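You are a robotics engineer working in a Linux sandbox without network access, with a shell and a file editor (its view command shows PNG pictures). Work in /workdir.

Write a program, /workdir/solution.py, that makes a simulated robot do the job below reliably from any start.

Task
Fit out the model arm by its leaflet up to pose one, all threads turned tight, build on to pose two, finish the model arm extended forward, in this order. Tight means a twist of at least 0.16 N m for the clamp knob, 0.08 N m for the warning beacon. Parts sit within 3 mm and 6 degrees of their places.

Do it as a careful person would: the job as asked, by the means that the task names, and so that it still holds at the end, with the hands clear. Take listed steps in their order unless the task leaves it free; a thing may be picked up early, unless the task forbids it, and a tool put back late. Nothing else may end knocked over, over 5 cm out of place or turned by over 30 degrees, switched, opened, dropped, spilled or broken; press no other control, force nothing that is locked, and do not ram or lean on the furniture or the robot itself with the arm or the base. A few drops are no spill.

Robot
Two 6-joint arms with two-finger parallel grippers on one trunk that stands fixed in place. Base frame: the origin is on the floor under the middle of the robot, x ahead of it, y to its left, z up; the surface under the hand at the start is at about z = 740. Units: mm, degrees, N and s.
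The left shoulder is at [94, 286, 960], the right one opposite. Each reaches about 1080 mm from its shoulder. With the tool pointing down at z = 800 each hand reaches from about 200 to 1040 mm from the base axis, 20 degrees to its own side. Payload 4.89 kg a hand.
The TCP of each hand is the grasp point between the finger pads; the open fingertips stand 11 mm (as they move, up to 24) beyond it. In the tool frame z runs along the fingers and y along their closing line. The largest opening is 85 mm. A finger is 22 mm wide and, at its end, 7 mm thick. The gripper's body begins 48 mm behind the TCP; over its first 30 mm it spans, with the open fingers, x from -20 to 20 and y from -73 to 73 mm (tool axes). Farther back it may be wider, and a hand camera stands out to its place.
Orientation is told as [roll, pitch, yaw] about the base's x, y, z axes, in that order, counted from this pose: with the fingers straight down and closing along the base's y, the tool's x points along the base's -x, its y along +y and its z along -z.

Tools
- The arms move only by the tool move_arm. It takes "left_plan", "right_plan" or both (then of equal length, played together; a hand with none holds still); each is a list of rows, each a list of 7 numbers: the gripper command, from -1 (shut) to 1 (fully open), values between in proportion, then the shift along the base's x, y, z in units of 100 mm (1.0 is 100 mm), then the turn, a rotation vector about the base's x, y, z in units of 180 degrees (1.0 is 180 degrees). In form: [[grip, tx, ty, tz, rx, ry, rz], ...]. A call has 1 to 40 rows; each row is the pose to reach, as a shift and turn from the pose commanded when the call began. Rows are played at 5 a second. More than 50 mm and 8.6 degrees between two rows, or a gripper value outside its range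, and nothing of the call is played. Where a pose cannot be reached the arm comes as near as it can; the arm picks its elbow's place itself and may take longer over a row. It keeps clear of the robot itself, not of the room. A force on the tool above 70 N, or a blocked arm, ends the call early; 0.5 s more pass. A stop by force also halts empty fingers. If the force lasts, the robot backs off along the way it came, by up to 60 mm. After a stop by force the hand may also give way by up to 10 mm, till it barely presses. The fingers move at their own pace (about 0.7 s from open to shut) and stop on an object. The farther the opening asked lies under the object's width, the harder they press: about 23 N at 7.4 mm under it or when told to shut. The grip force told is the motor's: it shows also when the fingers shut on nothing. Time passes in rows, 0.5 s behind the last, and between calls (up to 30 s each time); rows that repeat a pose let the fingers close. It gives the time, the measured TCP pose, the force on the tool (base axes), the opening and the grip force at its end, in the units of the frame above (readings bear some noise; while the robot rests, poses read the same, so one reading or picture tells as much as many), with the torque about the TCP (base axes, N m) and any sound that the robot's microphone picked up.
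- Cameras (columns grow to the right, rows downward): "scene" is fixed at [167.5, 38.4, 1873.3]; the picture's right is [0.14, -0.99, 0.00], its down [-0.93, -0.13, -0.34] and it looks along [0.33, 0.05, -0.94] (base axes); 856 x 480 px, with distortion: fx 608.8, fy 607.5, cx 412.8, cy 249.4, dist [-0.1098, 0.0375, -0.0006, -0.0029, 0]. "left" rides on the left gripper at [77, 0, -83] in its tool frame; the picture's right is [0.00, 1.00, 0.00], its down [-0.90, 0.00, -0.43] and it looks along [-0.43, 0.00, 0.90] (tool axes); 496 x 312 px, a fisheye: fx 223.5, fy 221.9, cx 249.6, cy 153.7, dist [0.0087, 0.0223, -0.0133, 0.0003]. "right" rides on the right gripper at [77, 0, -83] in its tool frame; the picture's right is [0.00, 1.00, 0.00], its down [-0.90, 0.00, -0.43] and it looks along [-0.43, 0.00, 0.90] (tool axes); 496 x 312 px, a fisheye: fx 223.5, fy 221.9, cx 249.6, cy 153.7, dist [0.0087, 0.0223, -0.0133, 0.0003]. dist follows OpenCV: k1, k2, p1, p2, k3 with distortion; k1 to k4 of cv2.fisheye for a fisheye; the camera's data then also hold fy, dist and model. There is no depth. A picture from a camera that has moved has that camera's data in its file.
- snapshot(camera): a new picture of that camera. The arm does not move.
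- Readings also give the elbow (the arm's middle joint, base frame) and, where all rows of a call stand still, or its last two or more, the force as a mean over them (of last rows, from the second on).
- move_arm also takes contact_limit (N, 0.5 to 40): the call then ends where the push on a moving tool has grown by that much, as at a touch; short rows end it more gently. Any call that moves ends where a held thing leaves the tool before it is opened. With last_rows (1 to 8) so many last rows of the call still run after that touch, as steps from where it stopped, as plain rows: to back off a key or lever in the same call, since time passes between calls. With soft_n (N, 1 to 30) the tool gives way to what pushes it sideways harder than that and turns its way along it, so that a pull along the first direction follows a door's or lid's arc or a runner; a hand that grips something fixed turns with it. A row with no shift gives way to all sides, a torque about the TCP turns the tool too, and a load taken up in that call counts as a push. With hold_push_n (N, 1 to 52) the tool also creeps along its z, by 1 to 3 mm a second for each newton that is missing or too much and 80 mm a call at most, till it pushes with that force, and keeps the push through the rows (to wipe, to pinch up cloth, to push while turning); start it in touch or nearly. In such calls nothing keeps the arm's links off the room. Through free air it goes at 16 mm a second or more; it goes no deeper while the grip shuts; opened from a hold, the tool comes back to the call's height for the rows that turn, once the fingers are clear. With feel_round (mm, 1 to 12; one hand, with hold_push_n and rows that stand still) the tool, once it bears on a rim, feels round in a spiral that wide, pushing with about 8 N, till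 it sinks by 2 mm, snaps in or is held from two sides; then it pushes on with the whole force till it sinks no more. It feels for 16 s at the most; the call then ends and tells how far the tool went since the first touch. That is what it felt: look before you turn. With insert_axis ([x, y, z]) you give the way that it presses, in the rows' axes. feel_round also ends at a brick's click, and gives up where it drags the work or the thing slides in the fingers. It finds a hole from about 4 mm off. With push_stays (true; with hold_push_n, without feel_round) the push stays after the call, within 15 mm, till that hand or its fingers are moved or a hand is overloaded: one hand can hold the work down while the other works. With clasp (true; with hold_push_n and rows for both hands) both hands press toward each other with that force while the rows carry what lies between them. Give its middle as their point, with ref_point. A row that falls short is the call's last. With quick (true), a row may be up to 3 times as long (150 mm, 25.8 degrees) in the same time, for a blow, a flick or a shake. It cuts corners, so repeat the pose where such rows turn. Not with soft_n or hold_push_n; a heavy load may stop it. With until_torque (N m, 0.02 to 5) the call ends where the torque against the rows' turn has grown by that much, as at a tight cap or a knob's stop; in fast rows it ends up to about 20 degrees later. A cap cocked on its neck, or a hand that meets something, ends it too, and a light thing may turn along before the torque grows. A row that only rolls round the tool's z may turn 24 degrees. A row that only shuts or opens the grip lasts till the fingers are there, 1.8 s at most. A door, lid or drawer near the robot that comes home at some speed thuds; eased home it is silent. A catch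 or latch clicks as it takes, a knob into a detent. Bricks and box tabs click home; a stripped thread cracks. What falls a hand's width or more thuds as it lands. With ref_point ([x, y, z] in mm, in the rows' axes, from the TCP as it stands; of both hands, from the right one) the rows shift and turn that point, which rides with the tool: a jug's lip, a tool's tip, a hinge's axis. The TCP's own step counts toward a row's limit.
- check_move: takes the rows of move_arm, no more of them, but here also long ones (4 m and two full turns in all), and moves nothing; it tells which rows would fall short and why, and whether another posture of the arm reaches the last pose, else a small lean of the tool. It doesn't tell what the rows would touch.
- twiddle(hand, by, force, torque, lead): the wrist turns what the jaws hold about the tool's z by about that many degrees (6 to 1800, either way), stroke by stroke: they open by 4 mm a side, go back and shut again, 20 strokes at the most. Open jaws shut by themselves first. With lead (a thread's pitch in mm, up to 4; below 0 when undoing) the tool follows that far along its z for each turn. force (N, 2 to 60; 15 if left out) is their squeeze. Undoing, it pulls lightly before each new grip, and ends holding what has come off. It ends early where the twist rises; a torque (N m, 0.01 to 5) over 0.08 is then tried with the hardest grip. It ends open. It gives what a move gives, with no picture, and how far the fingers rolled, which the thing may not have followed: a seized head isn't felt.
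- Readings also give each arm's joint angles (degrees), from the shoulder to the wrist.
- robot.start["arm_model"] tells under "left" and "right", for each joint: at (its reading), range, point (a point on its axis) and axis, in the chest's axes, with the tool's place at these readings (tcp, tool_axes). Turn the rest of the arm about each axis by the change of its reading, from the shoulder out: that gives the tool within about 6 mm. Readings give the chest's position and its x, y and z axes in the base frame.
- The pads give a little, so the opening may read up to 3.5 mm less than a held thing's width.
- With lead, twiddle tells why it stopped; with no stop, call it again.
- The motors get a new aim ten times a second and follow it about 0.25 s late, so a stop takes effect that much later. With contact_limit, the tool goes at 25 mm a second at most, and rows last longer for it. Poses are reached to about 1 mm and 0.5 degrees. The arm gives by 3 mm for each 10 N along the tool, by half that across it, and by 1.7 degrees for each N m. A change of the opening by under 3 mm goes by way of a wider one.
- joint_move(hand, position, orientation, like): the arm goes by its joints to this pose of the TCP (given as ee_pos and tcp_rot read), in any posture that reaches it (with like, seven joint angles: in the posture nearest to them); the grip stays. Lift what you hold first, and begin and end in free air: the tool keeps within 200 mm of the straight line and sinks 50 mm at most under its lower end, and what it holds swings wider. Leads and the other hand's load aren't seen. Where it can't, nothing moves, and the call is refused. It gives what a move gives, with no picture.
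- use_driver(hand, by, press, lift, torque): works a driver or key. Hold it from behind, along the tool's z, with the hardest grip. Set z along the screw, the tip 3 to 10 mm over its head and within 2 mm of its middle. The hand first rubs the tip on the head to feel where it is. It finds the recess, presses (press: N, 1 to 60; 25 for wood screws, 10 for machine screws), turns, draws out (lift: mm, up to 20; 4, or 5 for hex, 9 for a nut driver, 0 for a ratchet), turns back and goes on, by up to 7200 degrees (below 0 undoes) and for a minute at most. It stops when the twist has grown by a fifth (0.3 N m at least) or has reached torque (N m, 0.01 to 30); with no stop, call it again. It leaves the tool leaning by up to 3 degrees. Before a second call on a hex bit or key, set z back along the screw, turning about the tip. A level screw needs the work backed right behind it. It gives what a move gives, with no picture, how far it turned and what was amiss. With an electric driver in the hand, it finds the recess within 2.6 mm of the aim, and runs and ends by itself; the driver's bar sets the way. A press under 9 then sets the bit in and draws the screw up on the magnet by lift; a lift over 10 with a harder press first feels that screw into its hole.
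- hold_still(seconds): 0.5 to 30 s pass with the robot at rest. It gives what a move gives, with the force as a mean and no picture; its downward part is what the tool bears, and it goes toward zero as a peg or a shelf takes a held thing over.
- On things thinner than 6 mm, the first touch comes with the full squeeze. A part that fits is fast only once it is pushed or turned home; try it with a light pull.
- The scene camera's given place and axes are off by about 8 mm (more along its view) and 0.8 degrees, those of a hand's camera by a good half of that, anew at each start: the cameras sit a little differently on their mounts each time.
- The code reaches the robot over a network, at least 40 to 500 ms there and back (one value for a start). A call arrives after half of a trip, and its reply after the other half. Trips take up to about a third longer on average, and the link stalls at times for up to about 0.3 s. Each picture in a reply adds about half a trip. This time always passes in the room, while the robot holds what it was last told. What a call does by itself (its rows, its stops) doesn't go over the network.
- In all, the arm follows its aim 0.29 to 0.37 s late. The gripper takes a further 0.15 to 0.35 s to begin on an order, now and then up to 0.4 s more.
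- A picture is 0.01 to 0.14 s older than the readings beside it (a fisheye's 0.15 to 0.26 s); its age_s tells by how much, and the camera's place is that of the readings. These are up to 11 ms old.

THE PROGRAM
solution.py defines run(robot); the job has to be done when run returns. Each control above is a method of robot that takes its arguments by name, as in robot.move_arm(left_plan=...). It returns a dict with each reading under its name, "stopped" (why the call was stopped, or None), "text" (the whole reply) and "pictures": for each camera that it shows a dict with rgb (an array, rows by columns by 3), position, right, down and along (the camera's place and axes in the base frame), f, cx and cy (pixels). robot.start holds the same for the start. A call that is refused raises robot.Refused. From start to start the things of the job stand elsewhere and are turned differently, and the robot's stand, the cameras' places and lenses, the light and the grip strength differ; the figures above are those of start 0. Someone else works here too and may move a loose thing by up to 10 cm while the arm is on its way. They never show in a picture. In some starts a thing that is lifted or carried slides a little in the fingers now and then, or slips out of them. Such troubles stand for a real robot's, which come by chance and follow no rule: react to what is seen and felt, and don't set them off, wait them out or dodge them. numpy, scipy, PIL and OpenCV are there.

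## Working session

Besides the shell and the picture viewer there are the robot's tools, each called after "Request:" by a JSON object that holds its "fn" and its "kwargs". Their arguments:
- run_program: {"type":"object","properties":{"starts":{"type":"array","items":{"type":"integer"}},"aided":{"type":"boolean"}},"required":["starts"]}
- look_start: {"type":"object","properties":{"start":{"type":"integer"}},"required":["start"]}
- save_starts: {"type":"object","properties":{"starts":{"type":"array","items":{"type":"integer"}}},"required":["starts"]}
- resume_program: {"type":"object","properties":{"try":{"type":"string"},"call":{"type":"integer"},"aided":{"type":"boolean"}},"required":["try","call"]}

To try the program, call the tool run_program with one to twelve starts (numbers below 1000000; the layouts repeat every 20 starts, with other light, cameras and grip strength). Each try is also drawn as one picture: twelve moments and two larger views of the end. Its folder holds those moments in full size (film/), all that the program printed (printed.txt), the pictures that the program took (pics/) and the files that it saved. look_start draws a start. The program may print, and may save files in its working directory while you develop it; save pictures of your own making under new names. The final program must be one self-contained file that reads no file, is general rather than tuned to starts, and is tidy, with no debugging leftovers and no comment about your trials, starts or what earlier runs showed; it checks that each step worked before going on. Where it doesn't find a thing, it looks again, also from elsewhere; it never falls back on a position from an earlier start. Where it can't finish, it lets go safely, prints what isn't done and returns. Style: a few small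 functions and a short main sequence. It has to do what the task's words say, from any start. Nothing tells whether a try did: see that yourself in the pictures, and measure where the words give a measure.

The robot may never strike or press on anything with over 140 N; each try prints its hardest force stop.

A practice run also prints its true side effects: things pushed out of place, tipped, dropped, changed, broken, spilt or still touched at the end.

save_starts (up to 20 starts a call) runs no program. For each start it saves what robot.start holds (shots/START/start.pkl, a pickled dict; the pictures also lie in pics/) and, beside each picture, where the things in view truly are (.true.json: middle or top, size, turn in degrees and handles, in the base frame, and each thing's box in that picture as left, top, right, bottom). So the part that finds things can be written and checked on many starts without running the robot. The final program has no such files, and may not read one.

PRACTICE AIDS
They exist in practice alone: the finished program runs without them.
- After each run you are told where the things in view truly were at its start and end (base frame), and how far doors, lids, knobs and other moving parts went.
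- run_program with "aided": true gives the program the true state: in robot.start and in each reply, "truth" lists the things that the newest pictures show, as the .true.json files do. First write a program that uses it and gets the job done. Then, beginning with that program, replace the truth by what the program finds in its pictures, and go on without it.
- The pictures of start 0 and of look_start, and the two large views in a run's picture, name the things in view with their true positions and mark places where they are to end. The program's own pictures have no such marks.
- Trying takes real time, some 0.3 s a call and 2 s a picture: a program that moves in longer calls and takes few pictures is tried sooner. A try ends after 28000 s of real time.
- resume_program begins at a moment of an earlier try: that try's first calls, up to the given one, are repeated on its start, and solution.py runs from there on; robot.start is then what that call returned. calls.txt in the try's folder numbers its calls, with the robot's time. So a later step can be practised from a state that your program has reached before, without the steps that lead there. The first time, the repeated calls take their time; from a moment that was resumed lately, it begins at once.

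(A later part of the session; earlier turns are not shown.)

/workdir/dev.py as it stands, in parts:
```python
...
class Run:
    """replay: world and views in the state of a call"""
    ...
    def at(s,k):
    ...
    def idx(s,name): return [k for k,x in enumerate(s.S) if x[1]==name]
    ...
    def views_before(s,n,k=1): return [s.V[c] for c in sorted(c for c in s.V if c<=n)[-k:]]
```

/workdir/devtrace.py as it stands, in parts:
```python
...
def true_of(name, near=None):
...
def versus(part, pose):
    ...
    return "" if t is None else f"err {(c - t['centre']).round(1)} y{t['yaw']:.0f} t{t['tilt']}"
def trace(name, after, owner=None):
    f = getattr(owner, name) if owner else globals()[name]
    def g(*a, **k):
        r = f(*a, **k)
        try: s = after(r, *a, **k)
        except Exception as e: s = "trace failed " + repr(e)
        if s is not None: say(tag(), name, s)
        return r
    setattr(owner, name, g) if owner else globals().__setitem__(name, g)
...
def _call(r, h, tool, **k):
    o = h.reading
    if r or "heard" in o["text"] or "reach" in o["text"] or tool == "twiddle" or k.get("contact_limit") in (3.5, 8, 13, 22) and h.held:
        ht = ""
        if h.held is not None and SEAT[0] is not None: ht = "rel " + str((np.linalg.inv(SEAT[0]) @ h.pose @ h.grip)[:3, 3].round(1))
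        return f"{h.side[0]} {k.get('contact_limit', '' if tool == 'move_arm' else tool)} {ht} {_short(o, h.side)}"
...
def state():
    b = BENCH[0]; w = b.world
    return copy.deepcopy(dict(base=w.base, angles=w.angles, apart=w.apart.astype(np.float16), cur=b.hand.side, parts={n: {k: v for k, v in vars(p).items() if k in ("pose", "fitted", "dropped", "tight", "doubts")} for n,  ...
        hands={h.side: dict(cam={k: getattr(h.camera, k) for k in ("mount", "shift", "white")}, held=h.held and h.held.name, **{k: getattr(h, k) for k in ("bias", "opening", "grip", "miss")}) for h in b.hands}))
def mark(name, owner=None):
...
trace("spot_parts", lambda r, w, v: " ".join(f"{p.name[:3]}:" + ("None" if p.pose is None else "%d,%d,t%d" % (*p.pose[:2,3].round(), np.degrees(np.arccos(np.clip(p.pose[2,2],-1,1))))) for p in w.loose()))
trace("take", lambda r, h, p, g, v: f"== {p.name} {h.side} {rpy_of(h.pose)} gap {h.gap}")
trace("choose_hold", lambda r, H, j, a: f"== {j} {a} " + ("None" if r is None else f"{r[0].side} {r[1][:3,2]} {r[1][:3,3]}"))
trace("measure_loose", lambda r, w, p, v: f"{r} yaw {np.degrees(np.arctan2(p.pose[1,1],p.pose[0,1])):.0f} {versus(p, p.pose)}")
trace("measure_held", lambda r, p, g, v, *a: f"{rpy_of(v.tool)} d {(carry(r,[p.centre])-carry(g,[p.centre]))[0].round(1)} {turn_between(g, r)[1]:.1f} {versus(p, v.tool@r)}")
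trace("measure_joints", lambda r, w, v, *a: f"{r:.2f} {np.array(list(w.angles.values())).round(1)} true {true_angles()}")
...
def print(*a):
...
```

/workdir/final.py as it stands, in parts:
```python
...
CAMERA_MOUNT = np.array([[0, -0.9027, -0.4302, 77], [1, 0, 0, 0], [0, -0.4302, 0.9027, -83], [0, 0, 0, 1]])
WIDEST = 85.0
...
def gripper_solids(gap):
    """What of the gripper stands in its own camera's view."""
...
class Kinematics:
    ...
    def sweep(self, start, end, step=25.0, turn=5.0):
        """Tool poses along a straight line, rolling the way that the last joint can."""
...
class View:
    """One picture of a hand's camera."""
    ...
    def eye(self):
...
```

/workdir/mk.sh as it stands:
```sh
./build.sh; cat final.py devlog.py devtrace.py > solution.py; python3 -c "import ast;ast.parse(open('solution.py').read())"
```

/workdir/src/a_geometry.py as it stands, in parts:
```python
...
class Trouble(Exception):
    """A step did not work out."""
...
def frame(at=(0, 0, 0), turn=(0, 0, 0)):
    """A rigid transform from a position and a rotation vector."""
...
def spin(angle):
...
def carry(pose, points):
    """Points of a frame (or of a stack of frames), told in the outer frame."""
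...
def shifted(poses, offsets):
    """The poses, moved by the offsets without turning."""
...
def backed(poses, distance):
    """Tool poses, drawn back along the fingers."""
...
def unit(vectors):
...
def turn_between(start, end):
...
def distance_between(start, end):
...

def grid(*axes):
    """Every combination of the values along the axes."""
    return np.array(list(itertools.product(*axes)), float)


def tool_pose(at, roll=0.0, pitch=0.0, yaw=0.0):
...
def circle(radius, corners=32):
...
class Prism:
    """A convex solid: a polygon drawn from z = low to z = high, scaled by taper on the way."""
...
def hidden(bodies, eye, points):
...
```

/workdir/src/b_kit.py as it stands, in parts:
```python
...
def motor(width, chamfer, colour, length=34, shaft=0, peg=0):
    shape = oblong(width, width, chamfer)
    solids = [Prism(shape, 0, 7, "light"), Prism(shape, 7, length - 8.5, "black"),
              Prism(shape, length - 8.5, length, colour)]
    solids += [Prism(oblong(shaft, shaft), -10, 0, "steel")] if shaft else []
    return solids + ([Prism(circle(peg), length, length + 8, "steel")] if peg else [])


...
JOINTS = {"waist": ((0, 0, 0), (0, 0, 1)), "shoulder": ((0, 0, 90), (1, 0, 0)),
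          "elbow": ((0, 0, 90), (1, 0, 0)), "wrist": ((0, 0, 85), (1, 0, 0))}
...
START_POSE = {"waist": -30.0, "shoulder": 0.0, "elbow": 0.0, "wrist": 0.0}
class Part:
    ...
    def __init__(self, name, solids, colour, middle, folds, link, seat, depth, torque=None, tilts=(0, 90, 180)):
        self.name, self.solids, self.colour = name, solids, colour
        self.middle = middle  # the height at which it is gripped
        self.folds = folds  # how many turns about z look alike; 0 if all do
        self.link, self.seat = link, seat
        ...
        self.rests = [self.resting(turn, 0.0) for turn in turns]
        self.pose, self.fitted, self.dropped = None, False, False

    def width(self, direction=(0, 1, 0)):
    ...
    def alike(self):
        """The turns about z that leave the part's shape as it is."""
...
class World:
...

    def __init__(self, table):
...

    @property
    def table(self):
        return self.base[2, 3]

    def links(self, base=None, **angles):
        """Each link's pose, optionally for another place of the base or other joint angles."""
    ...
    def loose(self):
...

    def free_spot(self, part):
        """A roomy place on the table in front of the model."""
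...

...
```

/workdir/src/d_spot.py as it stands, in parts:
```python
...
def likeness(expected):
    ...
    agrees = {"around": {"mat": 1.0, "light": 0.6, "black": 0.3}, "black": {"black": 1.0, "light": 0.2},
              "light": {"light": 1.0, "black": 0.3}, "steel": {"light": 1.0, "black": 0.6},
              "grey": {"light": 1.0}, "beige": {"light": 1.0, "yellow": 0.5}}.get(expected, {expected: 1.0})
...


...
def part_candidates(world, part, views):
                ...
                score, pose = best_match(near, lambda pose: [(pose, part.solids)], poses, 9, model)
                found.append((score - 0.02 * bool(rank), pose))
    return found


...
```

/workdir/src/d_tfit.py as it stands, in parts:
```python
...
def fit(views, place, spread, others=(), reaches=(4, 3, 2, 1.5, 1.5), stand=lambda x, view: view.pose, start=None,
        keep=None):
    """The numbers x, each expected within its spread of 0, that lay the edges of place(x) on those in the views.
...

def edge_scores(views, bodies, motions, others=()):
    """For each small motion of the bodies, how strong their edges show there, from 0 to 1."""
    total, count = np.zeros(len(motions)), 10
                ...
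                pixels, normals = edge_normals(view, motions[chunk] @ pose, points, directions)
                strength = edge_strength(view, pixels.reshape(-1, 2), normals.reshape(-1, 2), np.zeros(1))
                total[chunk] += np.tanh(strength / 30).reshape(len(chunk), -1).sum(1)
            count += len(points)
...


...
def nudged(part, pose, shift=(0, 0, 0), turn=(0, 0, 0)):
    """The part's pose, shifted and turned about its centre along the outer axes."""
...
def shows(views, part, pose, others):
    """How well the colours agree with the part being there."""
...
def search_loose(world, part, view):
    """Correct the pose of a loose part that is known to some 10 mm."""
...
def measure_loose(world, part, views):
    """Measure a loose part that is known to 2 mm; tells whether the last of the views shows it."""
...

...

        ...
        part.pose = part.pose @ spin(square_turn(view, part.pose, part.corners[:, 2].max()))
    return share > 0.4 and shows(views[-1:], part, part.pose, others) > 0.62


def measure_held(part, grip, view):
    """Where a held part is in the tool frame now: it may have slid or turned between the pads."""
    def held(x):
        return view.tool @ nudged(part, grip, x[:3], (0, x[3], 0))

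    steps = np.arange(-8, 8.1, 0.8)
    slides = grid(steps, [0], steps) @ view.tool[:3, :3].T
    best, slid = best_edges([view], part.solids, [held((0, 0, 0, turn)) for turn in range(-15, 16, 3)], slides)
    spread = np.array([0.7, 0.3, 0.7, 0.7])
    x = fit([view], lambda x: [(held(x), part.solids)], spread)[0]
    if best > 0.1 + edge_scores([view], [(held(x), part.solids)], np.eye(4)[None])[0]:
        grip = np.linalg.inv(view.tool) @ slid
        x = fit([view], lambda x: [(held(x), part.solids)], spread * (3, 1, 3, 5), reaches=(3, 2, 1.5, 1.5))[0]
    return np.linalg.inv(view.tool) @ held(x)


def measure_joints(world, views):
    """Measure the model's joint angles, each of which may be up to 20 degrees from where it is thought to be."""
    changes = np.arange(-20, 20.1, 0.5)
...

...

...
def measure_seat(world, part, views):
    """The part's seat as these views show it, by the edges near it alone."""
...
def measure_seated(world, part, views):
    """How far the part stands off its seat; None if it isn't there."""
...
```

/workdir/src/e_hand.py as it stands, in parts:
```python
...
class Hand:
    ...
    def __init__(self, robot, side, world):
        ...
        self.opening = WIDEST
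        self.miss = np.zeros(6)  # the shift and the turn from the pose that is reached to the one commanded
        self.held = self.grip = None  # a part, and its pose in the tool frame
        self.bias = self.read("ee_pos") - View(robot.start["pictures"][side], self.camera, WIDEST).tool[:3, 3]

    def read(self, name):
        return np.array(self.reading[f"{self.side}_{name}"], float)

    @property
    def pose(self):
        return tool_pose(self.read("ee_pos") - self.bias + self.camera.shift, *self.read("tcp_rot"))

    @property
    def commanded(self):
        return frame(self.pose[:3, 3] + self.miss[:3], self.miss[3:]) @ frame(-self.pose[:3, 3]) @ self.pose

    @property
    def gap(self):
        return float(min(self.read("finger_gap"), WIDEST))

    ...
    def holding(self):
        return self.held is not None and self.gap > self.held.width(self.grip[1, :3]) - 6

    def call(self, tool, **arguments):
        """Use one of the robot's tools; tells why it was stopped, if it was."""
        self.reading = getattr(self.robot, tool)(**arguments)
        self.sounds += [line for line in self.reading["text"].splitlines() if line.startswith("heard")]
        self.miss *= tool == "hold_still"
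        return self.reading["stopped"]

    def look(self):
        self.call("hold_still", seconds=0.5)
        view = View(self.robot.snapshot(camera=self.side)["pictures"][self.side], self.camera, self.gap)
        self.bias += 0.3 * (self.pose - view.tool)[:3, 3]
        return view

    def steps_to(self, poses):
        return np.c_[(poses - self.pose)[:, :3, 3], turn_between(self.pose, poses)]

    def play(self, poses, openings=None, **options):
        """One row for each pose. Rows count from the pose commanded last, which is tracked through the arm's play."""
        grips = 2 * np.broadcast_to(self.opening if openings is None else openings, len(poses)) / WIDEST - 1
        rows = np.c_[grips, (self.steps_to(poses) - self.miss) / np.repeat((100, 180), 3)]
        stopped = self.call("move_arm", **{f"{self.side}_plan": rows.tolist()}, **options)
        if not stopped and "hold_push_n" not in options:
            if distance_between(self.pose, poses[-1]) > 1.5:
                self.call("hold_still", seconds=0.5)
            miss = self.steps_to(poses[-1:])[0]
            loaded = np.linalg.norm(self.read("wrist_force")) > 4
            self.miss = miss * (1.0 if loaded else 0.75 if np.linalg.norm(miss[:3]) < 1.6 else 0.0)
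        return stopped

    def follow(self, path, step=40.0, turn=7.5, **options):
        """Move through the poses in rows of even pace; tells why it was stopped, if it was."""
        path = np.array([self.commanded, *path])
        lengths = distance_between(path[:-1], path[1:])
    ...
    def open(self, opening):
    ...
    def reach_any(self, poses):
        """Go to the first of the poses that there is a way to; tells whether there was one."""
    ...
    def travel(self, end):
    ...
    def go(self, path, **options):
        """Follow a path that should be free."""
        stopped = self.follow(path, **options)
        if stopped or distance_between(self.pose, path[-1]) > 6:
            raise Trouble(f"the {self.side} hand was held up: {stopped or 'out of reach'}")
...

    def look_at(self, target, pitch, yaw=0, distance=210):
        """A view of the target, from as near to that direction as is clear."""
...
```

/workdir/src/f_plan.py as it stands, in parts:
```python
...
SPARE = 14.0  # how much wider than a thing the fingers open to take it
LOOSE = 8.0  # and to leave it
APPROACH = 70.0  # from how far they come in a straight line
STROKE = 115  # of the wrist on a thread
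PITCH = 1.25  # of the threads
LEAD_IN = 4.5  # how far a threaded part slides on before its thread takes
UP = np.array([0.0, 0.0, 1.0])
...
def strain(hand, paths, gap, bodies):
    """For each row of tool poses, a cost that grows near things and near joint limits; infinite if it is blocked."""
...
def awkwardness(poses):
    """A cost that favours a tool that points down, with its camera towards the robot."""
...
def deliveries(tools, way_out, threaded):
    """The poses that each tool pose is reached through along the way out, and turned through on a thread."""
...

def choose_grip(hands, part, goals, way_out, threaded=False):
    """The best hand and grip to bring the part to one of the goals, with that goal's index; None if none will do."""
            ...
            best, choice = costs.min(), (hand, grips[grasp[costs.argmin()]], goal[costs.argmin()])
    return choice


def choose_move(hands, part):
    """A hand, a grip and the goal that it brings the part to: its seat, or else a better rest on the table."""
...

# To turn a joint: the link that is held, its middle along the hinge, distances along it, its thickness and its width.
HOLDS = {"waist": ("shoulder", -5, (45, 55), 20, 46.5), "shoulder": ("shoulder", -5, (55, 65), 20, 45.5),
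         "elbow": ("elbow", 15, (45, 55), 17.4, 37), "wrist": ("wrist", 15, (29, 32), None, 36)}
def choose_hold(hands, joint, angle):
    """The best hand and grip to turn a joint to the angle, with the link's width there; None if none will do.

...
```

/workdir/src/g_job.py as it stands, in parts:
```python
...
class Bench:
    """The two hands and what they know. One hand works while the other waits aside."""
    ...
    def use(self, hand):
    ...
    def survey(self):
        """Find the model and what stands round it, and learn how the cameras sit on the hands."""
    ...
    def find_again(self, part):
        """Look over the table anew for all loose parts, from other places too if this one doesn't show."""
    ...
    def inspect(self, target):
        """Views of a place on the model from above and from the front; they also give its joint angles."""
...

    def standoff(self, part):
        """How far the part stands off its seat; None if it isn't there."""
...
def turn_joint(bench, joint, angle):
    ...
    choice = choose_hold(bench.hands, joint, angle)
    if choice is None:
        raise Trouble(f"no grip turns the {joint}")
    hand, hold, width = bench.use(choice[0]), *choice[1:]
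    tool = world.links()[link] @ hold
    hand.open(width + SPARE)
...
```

```bash
cd /workdir; rm -rf src_017; cp -r src src_017; python3 - <<'E'
import re
def sub(f,a,b,c=1):
    s=open(f).read(); assert a in s,(f,a); open(f,'w').write(s.replace(a,b) if c==0 else s.replace(a,b,c))
def between(f,a,b,new):
    s=open(f).read(); i=s.index(a); j=s.index(b,i) if b else len(s); open(f,'w').write(s[:i]+new+s[j:])

sub('src/a_geometry.py','''def grid(*axes):''','''def steps_between(start, end):
    """The shift and the turn from one pose to another, as six numbers."""
    return np.concatenate([(end - start)[..., :3, 3], turn_between(start, end)], -1)


def stepped(pose, step):
    return frame(pose[:3, 3] + step[:3], step[3:]) @ frame(-pose[:3, 3]) @ pose


def grid(*axes):''')

f='src/e_hand.py'
between(f,'        self.miss = np.zeros(6)','    @property\n    def gap','''        self.held = self.grip = None  # a part, and its pose in the tool frame
        self.bias = self.read("ee_pos") - View(robot.start["pictures"][side], self.camera, WIDEST).tool[:3, 3]
        self.goal, self.aim = self.pose, self.told  # where the hand was sent last, and what it was told for that
        self.allowance = np.zeros(6)  # for the arm's error

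    def read(self, name):
        return np.array(self.reading[f"{self.side}_{name}"], float)

    @property
    def told(self):
        return tool_pose(self.read("ee_pos"), *self.read("tcp_rot"))

    @property
    def pose(self):
        return shifted(self.told, self.camera.shift - self.bias)

''')
between(f,'    def call(self','    def look(self','''    def call(self, tool, **arguments):
        """Use one of the robot's tools; tells why it was stopped, if it was."""
        try:
            self.reading = getattr(self.robot, tool)(**arguments)
        except self.robot.Refused as refusal:
            raise Trouble(f"{tool} was refused: {refusal}") from refusal
        self.sounds += [line for line in self.reading["text"].splitlines() if line.startswith("heard")]
        if self.reading["stopped"] or tool == "twiddle":
            self.goal, self.aim, self.allowance = self.pose, self.told, np.zeros(6)
        return self.reading["stopped"]

''')
between(f,'    def steps_to(self','    def follow(self','''    def play(self, poses, openings=None, **options):
        """One row for each pose. The rows allow for the arm's present error, most of which outlasts a short move."""
        if np.linalg.norm(self.read("wrist_force")) < 4:
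            self.allowance = steps_between(self.aim, self.told) * 75 / (100 + distance_between(self.pose, poses[-1]))
        steps = steps_between(self.aim, shifted(poses, self.bias - self.camera.shift)) - self.allowance
        grips = 2 * np.broadcast_to(self.opening if openings is None else openings, len(poses)) / WIDEST - 1
        rows = np.c_[grips, steps / np.repeat((100, 180), 3)]
        stopped = self.call("move_arm", **{f"{self.side}_plan": rows.tolist()}, **options)
        if not stopped:
            self.goal, self.aim = poses[-1], stepped(self.aim, steps[-1])
        return stopped

''')
sub(f,'self.commanded','self.goal',0)
sub(f,'distance_between(self.pose, path[-1]) > 6:','distance_between(self.pose, path[-1]) > 14:')
between(f,'    def look_at(self',None,'''    def look_at(self, target, pitch, yaw=0, distance=210, marks=None):
        """A view of the target, from as near to that direction as is clear and as lets the marks show."""
        choices = grid(range(-60, 21, 10), range(-90, 91, 15), (0, 40, 90, 150))
        costs = abs(choices - (pitch, yaw, 0)) @ (1, 0.5, 0.3)
        choices, costs = choices[costs.argsort()[:250]], np.sort(costs)[:250]
        poses = np.array([tool_pose(target, 0, *choice[:2]) for choice in choices])
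        sights = unit(CAMERA_MOUNT[:3, 2] - 0.15 * CAMERA_MOUNT[:3, 1]) * (distance + choices[:, 2:])
        poses = poses @ shifted(np.eye(4), -sights - CAMERA_MOUNT[:3, 3])
        room, slack = self.room(poses, self.gap, self.world.bodies(but=self.held))
        clear = np.flatnonzero((room.min(1) > 20) & (slack > 5))
        if marks is not None:
            model = self.world.model()
            costs[clear] += [200 * hidden(model, eye, marks).mean() for eye in (poses[clear] @ CAMERA_MOUNT)[:, :3, 3]]
        if not self.reach_any(poses[sorted(clear, key=costs.item)[:6]]):
            raise Trouble(f"the {self.side} hand finds no place to look from")
        return self.look()
''')

f='src/b_kit.py'
sub(f,'solids = [Prism(shape, 0, 7, "light"),','solids = [Prism(shape, 0, 7, "steel"),')
sub(f,'        self.pose, self.fitted, self.dropped = None, False, False\n','''        self.pose = None  # while it is loose, if it is known
        self.fitted = False
        self.perched = False  # on its seat, but not fast
        self.dropped = False  # so that it may lie any way up
''')
sub(f,'    def free_spot(self, part):','''    def in_the_lane(self):
        """The loose parts that the model would hang over when it reaches forward."""
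        known = [part for part in self.loose() if part.pose is not None and not part.perched]
        places = [carry(np.linalg.inv(self.base) @ part.pose, [part.centre])[0] for part in known]
        return [part for part, (x, y, _) in zip(known, places) if abs(x) < 85 and -295 < y < 0]

    def free_spot(self, part):''')
sub('src/d_spot.py','"steel": {"light": 1.0, "black": 0.6},','"steel": {"light": 1.0, "black": 0.6, "mat": 0.4},')

f='src/d_tfit.py'
sub(f,'''def edge_scores(views, bodies, motions, others=()):
    """For each small motion of the bodies, how strong their edges show there, from 0 to 1."""''','''def edge_scores(views, bodies, motions, others=(), beside=(0,)):
    """For each small motion of the bodies, how strong their edges show there or some pixels beside, from 0 to 1."""''')
sub(f,'normals.reshape(-1, 2), np.zeros(1))\n                total[chunk] += np.tanh(strength / 30)','normals.reshape(-1, 2), np.array(beside))\n                total[chunk] += np.tanh(strength.max(1) / 30)')
between(f,'def measure_held','def measure_joints','''def measure_held(part, grip, view):
    """Where a held part is in the tool frame now: it may have slid or turned between the pads."""
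    def held(x):
        return [(view.tool @ nudged(part, grip, x[:3], (0, x[3], 0)), part.solids)]

    def merits(x, slides=np.zeros((1, 3))):
        return edge_scores([view], held(x), shifted(np.eye(4), slides @ view.tool[:3, :3].T), beside=(-0.6, 0.6))

    steps, turns = np.arange(-8, 8.1, 0.8), np.arange(-15, 16, 3)
    slides = grid(steps, [0], steps)
    table = np.array([merits((0, 0, 0, turn), slides) - 0.003 * abs(turn) for turn in turns])
    turn, slide = np.unravel_index((table - 0.004 * np.linalg.norm(slides, axis=1)).argmax(), table.shape)
    stayed = fit([view], held, (0.7, 0.3, 0.7, 0.7), reaches=(3, 2, 1.5, 1.5))[0]
    slid = fit([view], held, (4, 0.3, 4, 6), reaches=(2, 1.5, 1.5), start=[*slides[slide], turns[turn]])[0]
    return np.linalg.inv(view.tool) @ held(slid if merits(slid) > merits(stayed) + 0.13 else stayed)[0][0]


''')

f='src/f_plan.py'
between(f,'def choose_move','# To turn a joint','''def resting_places(world, part):
    """For each way that the part can lie, its poses at a free spot on the table."""
    spot = frame(world.free_spot(part))
    return [np.concatenate([spot @ spin(yaw) @ rest @ part.alike() for yaw in range(0, 360, 45)]) for rest in part.rests]


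def choose_move(hands, part, aside=False):
    """A hand, a grip and the part's turn on its seat; no turn if it is to go aside, or must be laid down better."""
    world = hands[0].world
    peg_unseen = part.round and part.folds and part.pose[2, 2] < 0.9  # a square peg's turn shows from above only
    if part.perched or not (aside or peg_unseen):
        turns = np.eye(4)[None] if part.perched else part.alike()
        choice = choose_grip(hands, part, world.seat(part) @ turns, world.seat(part)[:3, 2], bool(part.torque))
        if choice:
            return *choice[:2], turns[choice[2]]
    for goals in () if part.perched else resting_places(world, part):
        choice = choose_grip(hands, part, goals, UP)
        if choice:
            return *choice[:2], None
    raise Trouble(f"no grip takes the {part.name}")


def choose_rest(hand):
    """The best pose to lay the held part down in."""
    bodies = hand.world.bodies(but=hand.held)
    for height, goals in itertools.product((0, 5, 15), resting_places(hand.world, hand.held)):
        tools = shifted(goals @ np.linalg.inv(hand.grip), UP * height)
        costs = strain(hand, deliveries(tools, UP, False), hand.gap + LOOSE, bodies) + awkwardness(tools)
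        if np.isfinite(costs.min()):
            return goals[costs.argmin()]
    raise Trouble(f"there is no place for the {hand.held.name}")


''')
sub(f,"def choose_grip(hands, part, goals, way_out, threaded=False):","def choose_grip(hands, part, goals, way_out, threaded=False):")

f='src/g_job.py'
between(f,'    def standoff(self',None,'''    def check_seat(self, part, fast):
        """See whether the part is home on its seat, stands off it or is gone, and note which."""
        seat, part.fitted = self.world.seat(part), True
        proud = measure_seated(self.world, part, self.inspect(seat[:3, 3]))
        part.fitted = fast and proud is not None and proud < 2
        part.perched = proud is not None and not part.fitted
        part.pose = self.world.seat(part) @ frame((0, 0, proud)) if part.perched else None
        part.dropped |= proud is None


# ---------------------------------------------------------------- taking a part and letting it go

def size_up(bench, part, aside):
    """Measure the part from above with the hand that is to take it; gives that view."""
    if part.pose is None:
        bench.find_again(part)
    hand = bench.use(choose_move(bench.hands, part, aside)[0])
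    view = hand.look_at(carry(part.pose, [part.centre])[0], 10, distance=165, marks=carry(part.pose, part.corners[::5]))
    search_loose(bench.world, part, view)
    if not measure_loose(bench.world, part, [view]):
        part.pose = None
        raise Trouble(f"the {part.name} is not where it was")
    return view


def take(hand, part, grip, view=None):
    """Come down on the part and grip it. Given a view of it, first see that it is still there."""
    tool, width = part.pose @ np.linalg.inv(grip), part.width(grip[1, :3])
    hand.open(width + SPARE)
    hand.travel(backed(tool, APPROACH))
    there = not hand.follow([tool], contact_limit=6)
    if there and (view is None or (there := measure_loose(hand.world, part, [view, hand.look()]))):
        tool = part.pose @ np.linalg.inv(grip)
        hand.follow([tool])
        hand.open(0)
        there = abs(hand.gap - width) < 3.5
    if not there:
        hand.open(width + SPARE)
        hand.follow([backed(hand.pose, APPROACH)])
        part.pose, part.perched = None, False
        raise Trouble(f"the {part.name} was not between the fingers")
    hand.held, hand.grip = part, shifted(grip, (np.linalg.inv(hand.pose) @ tool)[:3, 3] * (1, 0, 1))


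def pick_up(bench, part, aside=False):
    """Find the part, grip it and lift it. Gives the grip and the turn that it is to have on its seat, if any."""
    view = size_up(bench, part, aside)
    hand, grip, turn = choose_move(bench.hands, part, aside)
    take(bench.use(hand), part, grip, view)
    hand.go([backed(hand.goal, APPROACH)])
    return grip, turn


def check_held(hand):
    """Make sure that the part is still in the fingers, and follow it if it slid."""
    view = hand.look()
    if not hand.holding:
        raise Trouble(f"the {hand.held.name} slipped out of the fingers")
    hand.grip = measure_held(hand.held, hand.grip, view)


def leave(hand, way_out):
    """Open the fingers and draw them off the part."""
    part, hand.held = hand.held, None
    hand.open(part.width(hand.grip[1, :3]) + LOOSE)
    hand.follow([shifted(hand.pose, way_out * APPROACH)])


def lay_down(hand):
    """Put the held part on a free spot of the table."""
    part, pose = hand.held, choose_rest(hand)
    hand.travel(shifted(pose @ np.linalg.inv(hand.grip), UP * APPROACH))
    check_held(hand)
    tool = pose @ np.linalg.inv(hand.grip)
    if not hand.follow([shifted(tool, UP * 5)], contact_limit=4):
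        hand.follow([shifted(tool, -2 * UP)], step=1, contact_limit=3)
    part.pose, part.perched = pose, False
    leave(hand, UP)


def free_hand(bench):
    """Put down what the hand still holds after trouble; of a part that it lost, see whether it is on its seat."""
    hand, part = bench.hand, bench.hand.held
    if hand.holding:
        lay_down(hand)
    elif part:
        hand.held, part.pose = None, None
        bench.check_seat(part, fast=False)


# ---------------------------------------------------------------- putting a part on

def sight_seat(hand, tool):
    """Measure the held part's seat, with the hand turned as it will be there, so that errors cancel."""
    world, part = hand.world, hand.held
    seat, bodies, views = world.seat(part), world.bodies(but=part), []
    marks = carry(seat, np.c_[circle(14, 8), np.full(8, part.depth + 1)])
    for side in (-1, 1):
        offsets = grid((-30, 0, -55, 30), (30 * side, 55 * side, 0), (10, -20, -50))
        poses = shifted(tool, APPROACH * seat[:3, 2]) @ shifted(np.eye(4), offsets)
        covered = [hidden([*bodies, (pose, gripper_solids(hand.gap)), (pose @ hand.grip, part.solids)],
                          (pose @ CAMERA_MOUNT)[:3, 3], marks).sum() for pose in poses]
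        room, slack = hand.room(poses, hand.gap, bodies)
        costs = 20 * np.array(covered) + distance_between(poses, tool) - 0.8 * abs(offsets[:, 1]).clip(0, 35)
        if hand.reach_any([poses[k] for k in costs.argsort() if room[k].min() > 12 and slack[k] > 0][:4]):
            views.append(hand.look())
            views[-1].load = [(views[-1].tool @ hand.grip, part.solids)]
    return measure_seat(world, part, views)


def standing_off(hand, seat):
    return (hand.pose @ hand.grip - seat)[:3, 3] @ seat[:3, 2]


def engage(hand, seat):
    """Set the held part on its peg or into its socket, feeling round for it with touches too light to move a joint."""
    part = hand.held

    def tool(height, aside=(0, 0)):
        return seat @ frame((*aside, height)) @ np.linalg.inv(hand.grip)

    hand.travel(tool(APPROACH))
    hand.go([tool(part.depth + 14)])
    check_held(hand)
    hand.follow([tool(part.depth + 7), tool(part.depth + 3)], step=4, contact_limit=4)
    for aside in [(0, 0), (0, 0), *circle(1.2, 6), *circle(2.4, 10)]:
        hand.follow([tool(part.depth + 1.5, aside), tool(part.depth - 4.5, aside)], step=0.6,
                    contact_limit=4.5 if part.link == "wrist" else 6.5)
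        if not hand.holding:
            break
        if standing_off(hand, seat) < part.depth - 2.6:
            return
        hand.follow([shifted(hand.pose, 3 * seat[:3, 2])])
    hand.follow([tool(APPROACH)])
    raise Trouble(f"the {part.name} does not go on")


def press_home(hand, seat):
    """Push the part on, harder each time, till it clicks; failing that, it must stand a light pull."""
    part, way_out = hand.held, seat[:3, 2]
    for force in (8, 13, 22):
        hand.follow([shifted(hand.goal, -way_out * (standing_off(hand, seat) + force / 4))], step=1, contact_limit=force)
        if any("snap" in sound for sound in hand.sounds):
            return True
    hand.follow([hand.pose])
    if hand.follow([shifted(hand.pose, 6 * way_out)], step=0.6, contact_limit=8):
        return True
    hand.follow([shifted(hand.pose, APPROACH * way_out)])
    raise Trouble(f"the {part.name} does not click home")


def tighten(hand, seat, grip):
    """Run the part down its thread in a grip so light that it slips at the end, then twist it; tells if it is tight."""
    part, width = hand.held, hand.gap
    run = np.clip(standing_off(hand, seat), 0.1, part.depth - LEAD_IN)
    hand.follow([shifted(hand.goal, -UP * (standing_off(hand, seat) - run + 1))], step=0.6, contact_limit=3)
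    hand.open(width + LOOSE)
    angles = np.linspace(0, STROKE, 6)
    for height in np.arange(run, 0, -PITCH * STROKE / 360):
        start = shifted(seat @ np.linalg.inv(grip), UP * height)
        if hand.play(np.array([start @ spin(angle) for angle in (0, *angles, *angles[::-1])]),
                     [hand.opening] + [width - 2] * 6 + [hand.opening] * 6):
            hand.open(hand.opening)
            hand.go(hand.arm.sweep(hand.pose, start))
    for _ in range(int(run / PITCH * 360 / STROKE) + 5):
        stopped = hand.call("twiddle", hand=hand.side, by=STROKE, force=25, torque=part.torque, lead=PITCH)
        if stopped:
            return "twist" in stopped
        hand.go(hand.arm.sweep(hand.pose, start))
    return False


def fit_part(bench, part):
    """Bring the part onto its seat and drive it home; one that lies badly is only laid down better."""
    if part.perched:
        hand, grip, _ = choose_move(bench.hands, part)
        take(bench.use(hand), part, grip)
        seat = bench.world.seat(part)
    else:
        grip, turn = pick_up(bench, part)
        hand = bench.hand
        if turn is None:
            return lay_down(hand)
        seat = sight_seat(hand, bench.world.seat(part) @ turn @ np.linalg.inv(hand.grip)) @ turn
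        hand.sounds.clear()
        engage(hand, seat)
    fast = tighten(hand, seat, grip) if part.torque else press_home(hand, seat)
    leave(hand, seat[:3, 2])
    bench.check_seat(part, fast)
    if not part.fitted:
        raise Trouble(f"the {part.name} is not home")


def turn_joint(bench, joint, angle):
    """Take the link beyond the joint and swing it to the angle."""
    world, link = bench.world, HOLDS[joint][0]
    hand, hold, width = choose_hold(bench.hands, joint, angle)
    tool = world.links()[link] @ hold
    bench.use(hand).open(width + SPARE)
    hand.travel(backed(tool, APPROACH))
    if not hand.follow([tool], contact_limit=8):
        hand.open(0)
        stages = np.linspace(world.angles[joint], angle + np.copysign(1.5, angle - world.angles[joint]), 30)
        hand.follow([world.links(**{joint: stage})[link] @ hold for stage in stages], step=8, turn=3)
        world.angles[joint] += turn_between(tool, hand.pose) @ world.links()[joint][:3, :3] @ JOINTS[joint][1]
        hand.open(width + SPARE)
    hand.follow([backed(hand.pose, APPROACH)])
    bench.inspect(world.links()[link][:3, 3])


# ---------------------------------------------------------------- the job

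STEPS = ["rear clamp knob", "front clamp knob", "red motor", "stop button", "warning beacon", ("waist", 0),
         "yellow motor", "white encoder", ("shoulder", 60), "green motor", "orange encoder",  # pose one
         ("elbow", 60), "blue motor",  # pose two
         ("wrist", -30), "force sensor", "model hand"]  # extended forward


def undone(world, steps):
    """What these steps ask for and isn't so: joints to turn, then parts to fit."""
    pose = {**START_POSE, **dict(step for step in steps if step not in world.parts)}
    return ([(joint, angle) for joint, angle in pose.items() if abs(world.angles[joint] - angle) > 6]
            + [step for step in steps if step in world.parts and not world.parts[step].fitted])


def work_on(bench, step):
    """Fit a part or turn a joint; before the model leans forward, move aside what would lie under it."""
    world = bench.world
    if step in world.parts:
        fit_part(bench, world.parts[step])
    elif step[0] == "shoulder" and world.in_the_lane():
        pick_up(bench, world.in_the_lane()[0], aside=True)
        lay_down(bench.hand)
    else:
        turn_joint(bench, *step)


def work_through(bench, steps):
    """Do and redo the steps till they all hold."""
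    for _ in range(12):
        try:
            free_hand(bench)
            if undone(bench.world, steps):
                work_on(bench, undone(bench.world, steps)[0])
            if not undone(bench.world, steps):
                return
        except Trouble as trouble:
            print(f"Trying again: {trouble}.")
    raise Trouble("one step does not work out")


def withdraw(bench):
    """Put down what is still held and take the hand away from the model."""
    for action in (lambda: free_hand(bench), bench.hand.park):
        try:
            action()
        except Trouble as trouble:
            print(f"While withdrawing: {trouble}.")


def run(robot):
    bench = Bench(robot)
    try:
        bench.survey()
        for count in range(len(STEPS)):
            work_through(bench, STEPS[:count + 1])
    except Trouble as trouble:
        print(f"Giving up: {trouble}. Not done: {undone(bench.world, STEPS)}")
    withdraw(bench)
''')
f='src/f_plan.py'
sub(f,'''with the link's width there; None if none will do.''','''with the link's width there.''')
s=open(f).read(); i=s.rindex('    return choice'); open(f,'w').write(s[:i]+'''    if choice is None:
        raise Trouble(f"no grip turns the {joint}")
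    return choice
''')

f='devtrace.py'
sub(f,'in (3.5, 8, 13, 22) and h.held','in (4.5, 6.5, 8, 13, 22) and h.held')
sub(f,'("pose", "fitted", "dropped", "tight", "doubts")','("pose", "fitted", "dropped", "perched")')
sub(f,'("bias", "opening", "grip", "miss")','("bias", "opening", "grip", "goal", "aim", "allowance")')
sub(f,'lambda r, h, p, g, v:','lambda r, h, p, g, *v:')
sub(f,'''{turn_between(g, r)[1]:.1f} {versus(p, v.tool@r)}")''','''{turn_between(g, r)[1]:.1f} {versus(p, v.tool@r)} {slid(p, g, v)}")''')
sub(f,'def trace(name','''def slid(p, g, v):
    c = carry(v.tool @ g, [p.centre])[0]; t = true_of(p.name, c)
    if t is None: return ""
    d = (t["centre"] - c) @ v.tool[:3, :3]; dt = t["tilt"] - np.degrees(np.arccos(np.clip((v.tool @ g)[2, 2], -1, 1)))
    return f"SLID {d.round(1)} {dt:.0f}" if np.hypot(d[0], d[2]) > 2.6 or abs(dt) > 2.5 else ""
def trace(name''')
E
sh mk.sh; cat > t11.py <<'E'
from dev import *
S=[]
for st in (0,1,2,4,5,6):
    R=Run(17,st)
    for k in R.idx('measure_loose'):
        w,s=R.at(k); n=R.S[k][0]; v=R.views_before(n)[0]
        c=v.pose[:3,3]+150*v.pose[:3,2]
        ps=[p for p in w.loose() if p.pose is not None]; p=min(ps,key=lambda p:np.linalg.norm(p.pose[:3,3]-c))
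        if not any(t['name'] in p.name and np.linalg.norm(t['centre']-carry(p.pose,[p.centre])[0])<5 for t in v.truth): tag='WRONG'
        else: tag=''
        S.append((round(shows([v],p,p.pose,w.model()),2),st,n,p.name,tag))
for x in sorted(S)[:32]: print(x)
print([x for x in S if x[-1] and x[0]>.5])
E
python3 t11.py
```

```text
(np.float64(0.12), 0, 731, 'model hand', 'WRONG')
(np.float64(0.12), 0, 765, 'model hand', '')
(np.float64(0.12), 0, 798, 'model hand', '')
(np.float64(0.13), 0, 698, 'model hand', 'WRONG')
(np.float64(0.21), 4, 192, 'red motor', 'WRONG')
(np.float64(0.22), 0, 831, 'model hand', 'WRONG')
(np.float64(0.22), 0, 863, 'model hand', 'WRONG')
(np.float64(0.24), 0, 664, 'model hand', 'WRONG')
(np.float64(0.47), 0, 630, 'model hand', 'WRONG')
(np.float64(0.54), 1, 467, 'white encoder', 'WRONG')
(np.float64(0.56), 1, 541, 'white encoder', 'WRONG')
(np.float64(0.57), 1, 621, 'white encoder', 'WRONG')
(np.float64(0.58), 1, 580, 'white encoder', 'WRONG')
(np.float64(0.6), 1, 504, 'white encoder', 'WRONG')
(np.float64(0.75), 1, 275, 'warning beacon', '')
(np.float64(0.75), 4, 321, 'warning beacon', '')
(np.float64(0.75), 6, 282, 'warning beacon', '')
(np.float64(0.76), 5, 288, 'red motor', '')
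(np.float64(0.77), 0, 238, 'warning beacon', '')
(np.float64(0.77), 5, 470, 'red motor', '')
(np.float64(0.8), 5, 418, 'red motor', '')
(np.float64(0.8), 6, 197, 'red motor', '')
(np.float64(0.82), 1, 195, 'red motor', '')
(np.float64(0.82), 1, 734, 'white encoder', 'WRONG')
(np.float64(0.82), 2, 197, 'red motor', '')
(np.float64(0.82), 5, 233, 'red motor', '')
(np.float64(0.83), 0, 403, 'green motor', '')
(np.float64(0.83), 2, 715, 'force sensor', '')
(np.float64(0.83), 5, 365, 'red motor', '')
(np.float64(0.84), 4, 563, 'green motor', '')
(np.float64(0.85), 4, 634, 'green motor', '')
(np.float64(0.85), 6, 464, 'green motor', '')
[(np.float64(0.54), 1, 467, 'white encoder', 'WRONG'), (np.float64(0.6), 1, 504, 'white encoder', 'WRONG'), (np.float64(0.56), 1, 541, 'white encoder', 'WRONG'), (np.float64(0.58), 1, 580, 'white encoder', 'WRONG'), (np.float64(0.57), 1, 621, 'white encoder', 'WRONG'), (np.float64(0.82), 1, 734, 'white encoder', 'WRONG')]
```

```bash
cd /workdir; python3 - <<'E'
def sub(f,a,b,c=1):
    s=open(f).read(); assert a in s,(f,a); open(f,'w').write(s.replace(a,b) if c==0 else s.replace(a,b,c))
sub('src/e_hand.py','return self.held is not None and self.gap > self.held.width(self.grip[1, :3]) - 6','return self.held is not None and self.opening == 0 and self.gap > self.held.width(self.grip[1, :3]) - 6')
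sub('src/d_tfit.py','others) > 0.62','others) > 0.64')
sub('src/b_kit.py','''        self.dropped = False  # so that it may lie any way up
''','''        self.dropped = False  # so that it may lie any way up
        self.not_at = []  # where a close look didn't show it
''')
sub('src/d_spot.py','''                found.append((score - 0.02 * bool(rank), pose))''','''                doubts = sum(np.linalg.norm(point - place) < 35 for place in part.not_at)
                found.append((score - 0.02 * bool(rank) - 0.08 * doubts, pose))''')
sub('src/g_job.py','''    view = hand.look_at(carry(part.pose, [part.centre])[0], 10, distance=165, marks=carry(part.pose, part.corners[::5]))
    search_loose(bench.world, part, view)
    if not measure_loose(bench.world, part, [view]):
        part.pose = None
''','''    place = carry(part.pose, [part.centre])[0]
    view = hand.look_at(place, 10, distance=165, marks=carry(part.pose, part.corners[::5]))
    search_loose(bench.world, part, view)
    if not measure_loose(bench.world, part, [view]):
        part.pose = None
        part.not_at.append(place)
''')
sub('devtrace.py','"dropped", "perched")','"dropped", "perched", "not_at")')
E
sh mk.sh; cat t.py | head -50
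```

```text
from dev import *
import sys
L=load(13); V,cams=views_from(L); S=[v for v in V if v.tool[2,3]>1110]; w=truth_world(start_truth(0)); map_clutter(w,S)
H=[Hand(FakeRobot(L[0][2]),s,w) for s in('left','right')]
for st in ORDER:
    t=time.time()
    if isinstance(st,str):
        p=w.parts[st]; seat=w.seat(p); goals=seat@p.alike(); c=choose_grip(H,p,goals,seat[:3,2],bool(p.torque))
        if c:
            h,g,k=c; A=p.pose@np.linalg.inv(g); B=goals[k]@np.linalg.inv(g); b=w.bodies(but=p); wd=p.width(g[1,:3])
            print(st,h.side,rpy_of(A),rpy_of(B),g[:3,3],'room',h.room(deliveries(B[None],seat[:3,2],p.torque)[0],wd+LOOSE,b)[0].min().round(1),round(time.time()-t,1))
        else: print(st,None)
        p.fitted=True
    else:
        c=choose_hold(H,*st)
        if c:
            h,g,wd=c; A=w.links()[HOLDS[st[0]][0]]@g; w.angles[st[0]]=st[1]; B=w.links()[HOLDS[st[0]][0]]@g
            print(st,h.side,g[:3,2],g[:3,0],g[:3,3],round(wd),A[:3,2],B[:3,2],'room',h.room(approaches(B[None])[0],wd+SPARE,w.bodies())[0].min().round(1),round(time.time()-t,1))
        else: print(st,None)
        w.angles[st[0]]=st[1]
```

Request:
{"fn": "run_program", "kwargs": {"starts": [0,1,5,3,7,8,9,10,11,12,13,14], "aided": true}}

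```text
start 0: the program ran to its end; ended at 1192 s after 622 calls; force stops 0; side effects: none; picture: runs/018_start0/film.png
truly, at the start (base frame, mm): clamp knob middle [367.0, 312.0, 750.0], turned 34.0 degrees; clamp knob middle [427.0, 117.0, 750.0], turned -92.0 degrees; warning beacon middle [581.0, 459.0, 760.0], turned -155.0 degrees; stop button middle [525.0, -212.0, 752.0], turned -175.0 degrees; red motor middle [626.0, 390.0, 758.0], turned 49.0 degrees; yellow motor middle [543.0, 257.0, 757.0], turned -82.0 degrees; white encoder middle [499.0, 365.0, 747.0], turned -73.0 degrees; green motor middle [549.0, 147.0, 754.0], turned -68.0 degrees; orange encoder middle [653.0, -192.0, 747.0], turned -68.0 degrees; blue motor middle [534.0, 48.0, 750.0], turned -78.0 degrees; force sensor middle [498.0, -277.0, 752.0], turned 81.0 degrees; model hand middle [676.0, -28.0, 763.0], turned -165.0 degrees; model arm wrist middle [688.0, 119.0, 1022.0], turned to -0.0 degrees (shut -100.0, open 100.0); model arm elbow middle [683.0, 122.0, 957.0], turned to 0.0 degrees (shut -30.0, open 135.0); model arm shoulder middle [666.0, 132.0, 871.0], turned to 0.0 degrees (shut -30.0, open 90.0); arm leaflet middle [870.0, 409.0, 873.0], turned -89.0 degrees
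truly, at the end (base frame, mm): clamp knob middle [624.0, 268.0, 758.0], turned 43.0 degrees; clamp knob middle [624.0, 42.0, 758.0], turned 29.0 degrees; warning beacon middle [695.0, 258.0, 781.0], turned 179.0 degrees; stop button middle [713.0, 58.0, 772.0], turned -175.0 degrees; red motor middle [670.0, 196.0, 786.0], turned 0.0 degrees; yellow motor middle [620.0, 131.0, 830.0], turned -91.0 degrees; white encoder middle [594.0, 131.0, 830.0], turned -91.0 degrees; green motor middle [638.0, 52.0, 873.0], turned -91.0 degrees; orange encoder middle [612.0, 52.0, 873.0], turned -91.0 degrees; blue motor middle [662.0, -23.0, 833.0], turned -91.0 degrees; force sensor middle [683.0, -66.0, 835.0], turned 179.0 degrees; model hand middle [682.0, -93.0, 836.0], turned -1.0 degrees; yellow circuit card middle [525.0, -517.0, 787.0], turned -90.0 degrees; blue circuit card middle [525.0, -553.0, 787.0], turned -90.0 degrees; white circuit card middle [525.0, -587.0, 787.0], turned -90.0 degrees; green circuit card middle [525.0, -625.0, 787.0], turned -90.0 degrees
truly, parts that move: model arm wrist turns from -100 (shut) to 100 (open) degrees: -0 at the start, -31.9 to 0.2 on the way, -31.6 at the end; model arm elbow turns from -30 (shut) to 135 (open) degrees: 0 at the start, 0 to 57.7 on the way, 57.6 at the end; model arm shoulder turns from -30 (shut) to 90 (open) degrees: 0 at the start, 0 to 61.1 on the way, 61.1 at the end; model arm turret turns from -30 (shut) to 30 (open) degrees: -0 at the start, -0 to 30 on the way, 29.3 at the end
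Trying again: the green motor is not where it was.

start 1: the program ran to its end; ended at 2342 s after 1068 calls; force stops 0; side effects: none; picture: runs/018_start1/film.png
truly, at the start (base frame, mm): clamp knob middle [564.0, 433.0, 750.0], turned -67.0 degrees; clamp knob middle [823.0, 289.0, 750.0], turned -83.0 degrees; warning beacon middle [672.0, 350.0, 760.0], turned -97.0 degrees; stop button middle [527.0, 137.0, 752.0], turned -163.0 degrees; red motor middle [773.0, -71.0, 758.0], turned -177.0 degrees; yellow motor middle [630.0, 123.0, 757.0], turned -91.0 degrees; white encoder middle [774.0, -236.0, 747.0], turned 132.0 degrees; green motor middle [619.0, 182.0, 754.0], turned -104.0 degrees; orange encoder middle [674.0, 46.0, 747.0], turned 55.0 degrees; blue motor middle [605.0, -39.0, 750.0], turned -90.0 degrees; force sensor middle [706.0, -163.0, 752.0], turned 161.0 degrees; model hand middle [630.0, -152.0, 763.0], turned -115.0 degrees; model arm wrist middle [788.0, 69.0, 1022.0], turned to -0.0 degrees (shut -100.0, open 100.0); model arm elbow middle [783.0, 72.0, 957.0], turned to 0.0 degrees (shut -30.0, open 135.0); pose card middle [940.0, -157.0, 873.0], turned -92.0 degrees; model arm shoulder middle [766.0, 82.0, 871.0], turned to 0.0 degrees (shut -30.0, open 90.0)
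truly, at the end (base frame, mm): clamp knob middle [724.0, 218.0, 758.0], turned -63.0 degrees; clamp knob middle [724.0, -8.0, 758.0], turned 45.0 degrees; warning beacon middle [795.0, 208.0, 781.0], turned -122.0 degrees; stop button middle [813.0, 8.0, 772.0], turned -103.0 degrees; red motor middle [770.0, 146.0, 786.0], turned 90.0 degrees; yellow motor middle [720.0, 80.0, 830.0], turned -90.0 degrees; white encoder middle [694.0, 80.0, 830.0], turned 90.0 degrees; green motor middle [739.0, -1.0, 869.0], turned -90.0 degrees; orange encoder middle [713.0, -1.0, 869.0], turned -90.0 degrees; blue motor middle [764.0, -64.0, 811.0], turned -90.0 degrees; force sensor middle [549.0, 80.0, 752.0], turned -179.0 degrees; model hand middle [630.0, -152.0, 763.0], turned -115.0 degrees; yellow circuit card middle [625.0, -567.0, 787.0], turned -90.0 degrees; blue circuit card middle [625.0, -603.0, 787.0], turned -90.0 degrees; white circuit card middle [625.0, -637.0, 787.0], turned -90.0 degrees; green circuit card middle [625.0, -675.0, 787.0], turned -90.0 degrees
truly, parts that move: model arm wrist turns from -100 (shut) to 100 (open) degrees: -0 at the start, -32.8 to 0.3 on the way, -32.4 at the end; model arm elbow turns from -30 (shut) to 135 (open) degrees: 0 at the start, 0 to 67.9 on the way, 67.9 at the end; model arm shoulder turns from -30 (shut) to 90 (open) degrees: 0 at the start, -0.2 to 64.6 on the way, 64.6 at the end; model arm turret turns from -30 (shut) to 30 (open) degrees: -0 at the start, -0.1 to 30 on the way, 30 at the end
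Trying again: the force sensor does not go on.
Trying again: the force sensor does not go on.
Trying again: the force sensor does not click home.
Trying again: the force sensor does not click home.
Trying again: the force sensor does not click home.
Trying again: the force sensor does not click home.
Trying again: the force sensor does not click home.
Trying again: the force sensor does not click home.
Trying again: the force sensor does not click home.
Trying again: the force sensor does not click home.
Trying again: the force sensor does not click home.
Trying again: the force sensor does not click home.
Giving up: one step does not work out. Not done: ['force sensor', 'model hand']

start 5: the program ran to its end; ended at 574 s after 257 calls; force stops 0; side effects: model stop is still touched; picture: runs/018_start5/film.png
truly, at the start (base frame, mm): clamp knob middle [517.0, 247.0, 750.0], turned -94.0 degrees; clamp knob middle [406.0, 125.0, 750.0], turned -124.0 degrees; warning beacon middle [664.0, 339.0, 760.0], turned -177.0 degrees; stop button middle [550.0, -147.0, 752.0], turned -12.0 degrees; red motor middle [418.0, 402.0, 758.0], turned -20.0 degrees; yellow motor middle [491.0, 178.0, 757.0], turned -127.0 degrees; white encoder middle [655.0, -251.0, 747.0], turned -112.0 degrees; green motor middle [490.0, 25.0, 754.0], turned -60.0 degrees; orange encoder middle [364.0, -145.0, 747.0], turned 180.0 degrees; blue motor middle [539.0, 111.0, 750.0], turned -113.0 degrees; force sensor middle [514.0, -339.0, 752.0], turned -144.0 degrees; model hand middle [666.0, -168.0, 763.0], turned -80.0 degrees; model arm wrist middle [688.0, 70.0, 1022.0], turned to -0.0 degrees (shut -100.0, open 100.0); model arm elbow middle [683.0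, 73.0, 957.0], turned to 0.0 degrees (shut -30.0, open 135.0); model arm shoulder middle [666.0, 83.0, 871.0], turned to 0.0 degrees (shut -30.0, open 90.0); pose card middle [839.0, -172.0, 873.0], turned -98.0 degrees
truly, at the end (base frame, mm): clamp knob middle [624.0, -8.0, 758.0], turned 30.0 degrees; clamp knob middle [624.0, 218.0, 758.0], turned -121.0 degrees; warning beacon middle [664.0, 339.0, 760.0], turned -177.0 degrees; stop button middle [436.0, -500.0, 1101.0], turned -11.0 degrees; red motor middle [670.0, 146.0, 786.0], turned 0.0 degrees; yellow motor middle [491.0, 178.0, 757.0], turned -127.0 degrees; white encoder middle [655.0, -251.0, 747.0], turned -112.0 degrees; green motor middle [490.0, 25.0, 754.0], turned -60.0 degrees; orange encoder middle [364.0, -145.0, 747.0], turned 180.0 degrees; blue motor middle [539.0, 111.0, 750.0], turned -113.0 degrees; force sensor middle [514.0, -339.0, 752.0], turned -144.0 degrees; model hand middle [666.0, -168.0, 763.0], turned -80.0 degrees; yellow circuit card middle [525.0, -566.0, 787.0], turned -90.0 degrees; blue circuit card middle [525.0, -602.0, 787.0], turned -90.0 degrees; white circuit card middle [525.0, -637.0, 787.0], turned -90.0 degrees; green circuit card middle [525.0, -674.0, 787.0], turned -90.0 degrees
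truly, parts that move: model arm wrist turns from -100 (shut) to 100 (open) degrees: -0 at the start, -0 to -0 on the way, -0 at the end; model arm elbow turns from -30 (shut) to 135 (open) degrees: 0 at the start, 0 to 0 on the way, 0 at the end; model arm shoulder turns from -30 (shut) to 90 (open) degrees: 0 at the start, 0 to 0 on the way, 0 at the end; model arm turret turns from -30 (shut) to 30 (open) degrees: -0 at the start, -0 to -0 on the way, -0 at the end
Trying again: the red motor was not between the fingers.
Trying again: the right hand has no clear way.
Trying again: the right hand has no clear way.
Trying again: the right hand has no clear way.
Trying again: the right hand has no clear way.
Trying again: the right hand has no clear way.
Trying again: the right hand has no clear way.
Trying again: the right hand has no clear way.
Trying again: the right hand has no clear way.
Trying again: the right hand has no clear way.
Trying again: the right hand has no clear way.
Trying again: the right hand has no clear way.
Trying again: the right hand has no clear way.
Giving up: one step does not work out. Not done: [('waist', 0), ('shoulder', 60), ('elbow', 60), ('wrist', -30), 'stop button', 'warning beacon', 'yellow motor', 'white encoder', 'green motor', 'orange encoder', 'blue motor', 'force sensor', 'model hand']
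While withdrawing: the right hand has no clear way.

start 3: the program ran to its end; ended at 474 s after 218 calls; force stops 0; side effects: model stop is still touched; picture: runs/018_start3/film.png
truly, at the start (base frame, mm): clamp knob middle [571.0, 288.0, 750.0], turned 74.0 degrees; clamp knob middle [506.0, 383.0, 750.0], turned 138.0 degrees; warning beacon middle [538.0, 221.0, 760.0], turned 69.0 degrees; stop button middle [634.0, -350.0, 752.0], turned 85.0 degrees; red motor middle [703.0, -58.0, 758.0], turned -145.0 degrees; yellow motor middle [549.0, 144.0, 757.0], turned -78.0 degrees; white encoder middle [704.0, -115.0, 747.0], turned 88.0 degrees; green motor middle [520.0, 47.0, 754.0], turned -86.0 degrees; orange encoder middle [718.0, -174.0, 747.0], turned -78.0 degrees; blue motor middle [516.0, -61.0, 750.0], turned -58.0 degrees; force sensor middle [503.0, -155.0, 752.0], turned 33.0 degrees; model hand middle [610.0, -112.0, 763.0], turned 83.0 degrees; model arm wrist middle [688.0, 70.0, 1022.0], turned to -0.0 degrees (shut -100.0, open 100.0); model arm elbow middle [683.0, 73.0, 957.0], turned to 0.0 degrees (shut -30.0, open 135.0); model arm shoulder middle [666.0, 83.0, 871.0], turned to 0.0 degrees (shut -30.0, open 90.0); model arm turret middle [659.0, 87.0, 808.0], turned to -0.0 degrees (shut -30.0, open 30.0)
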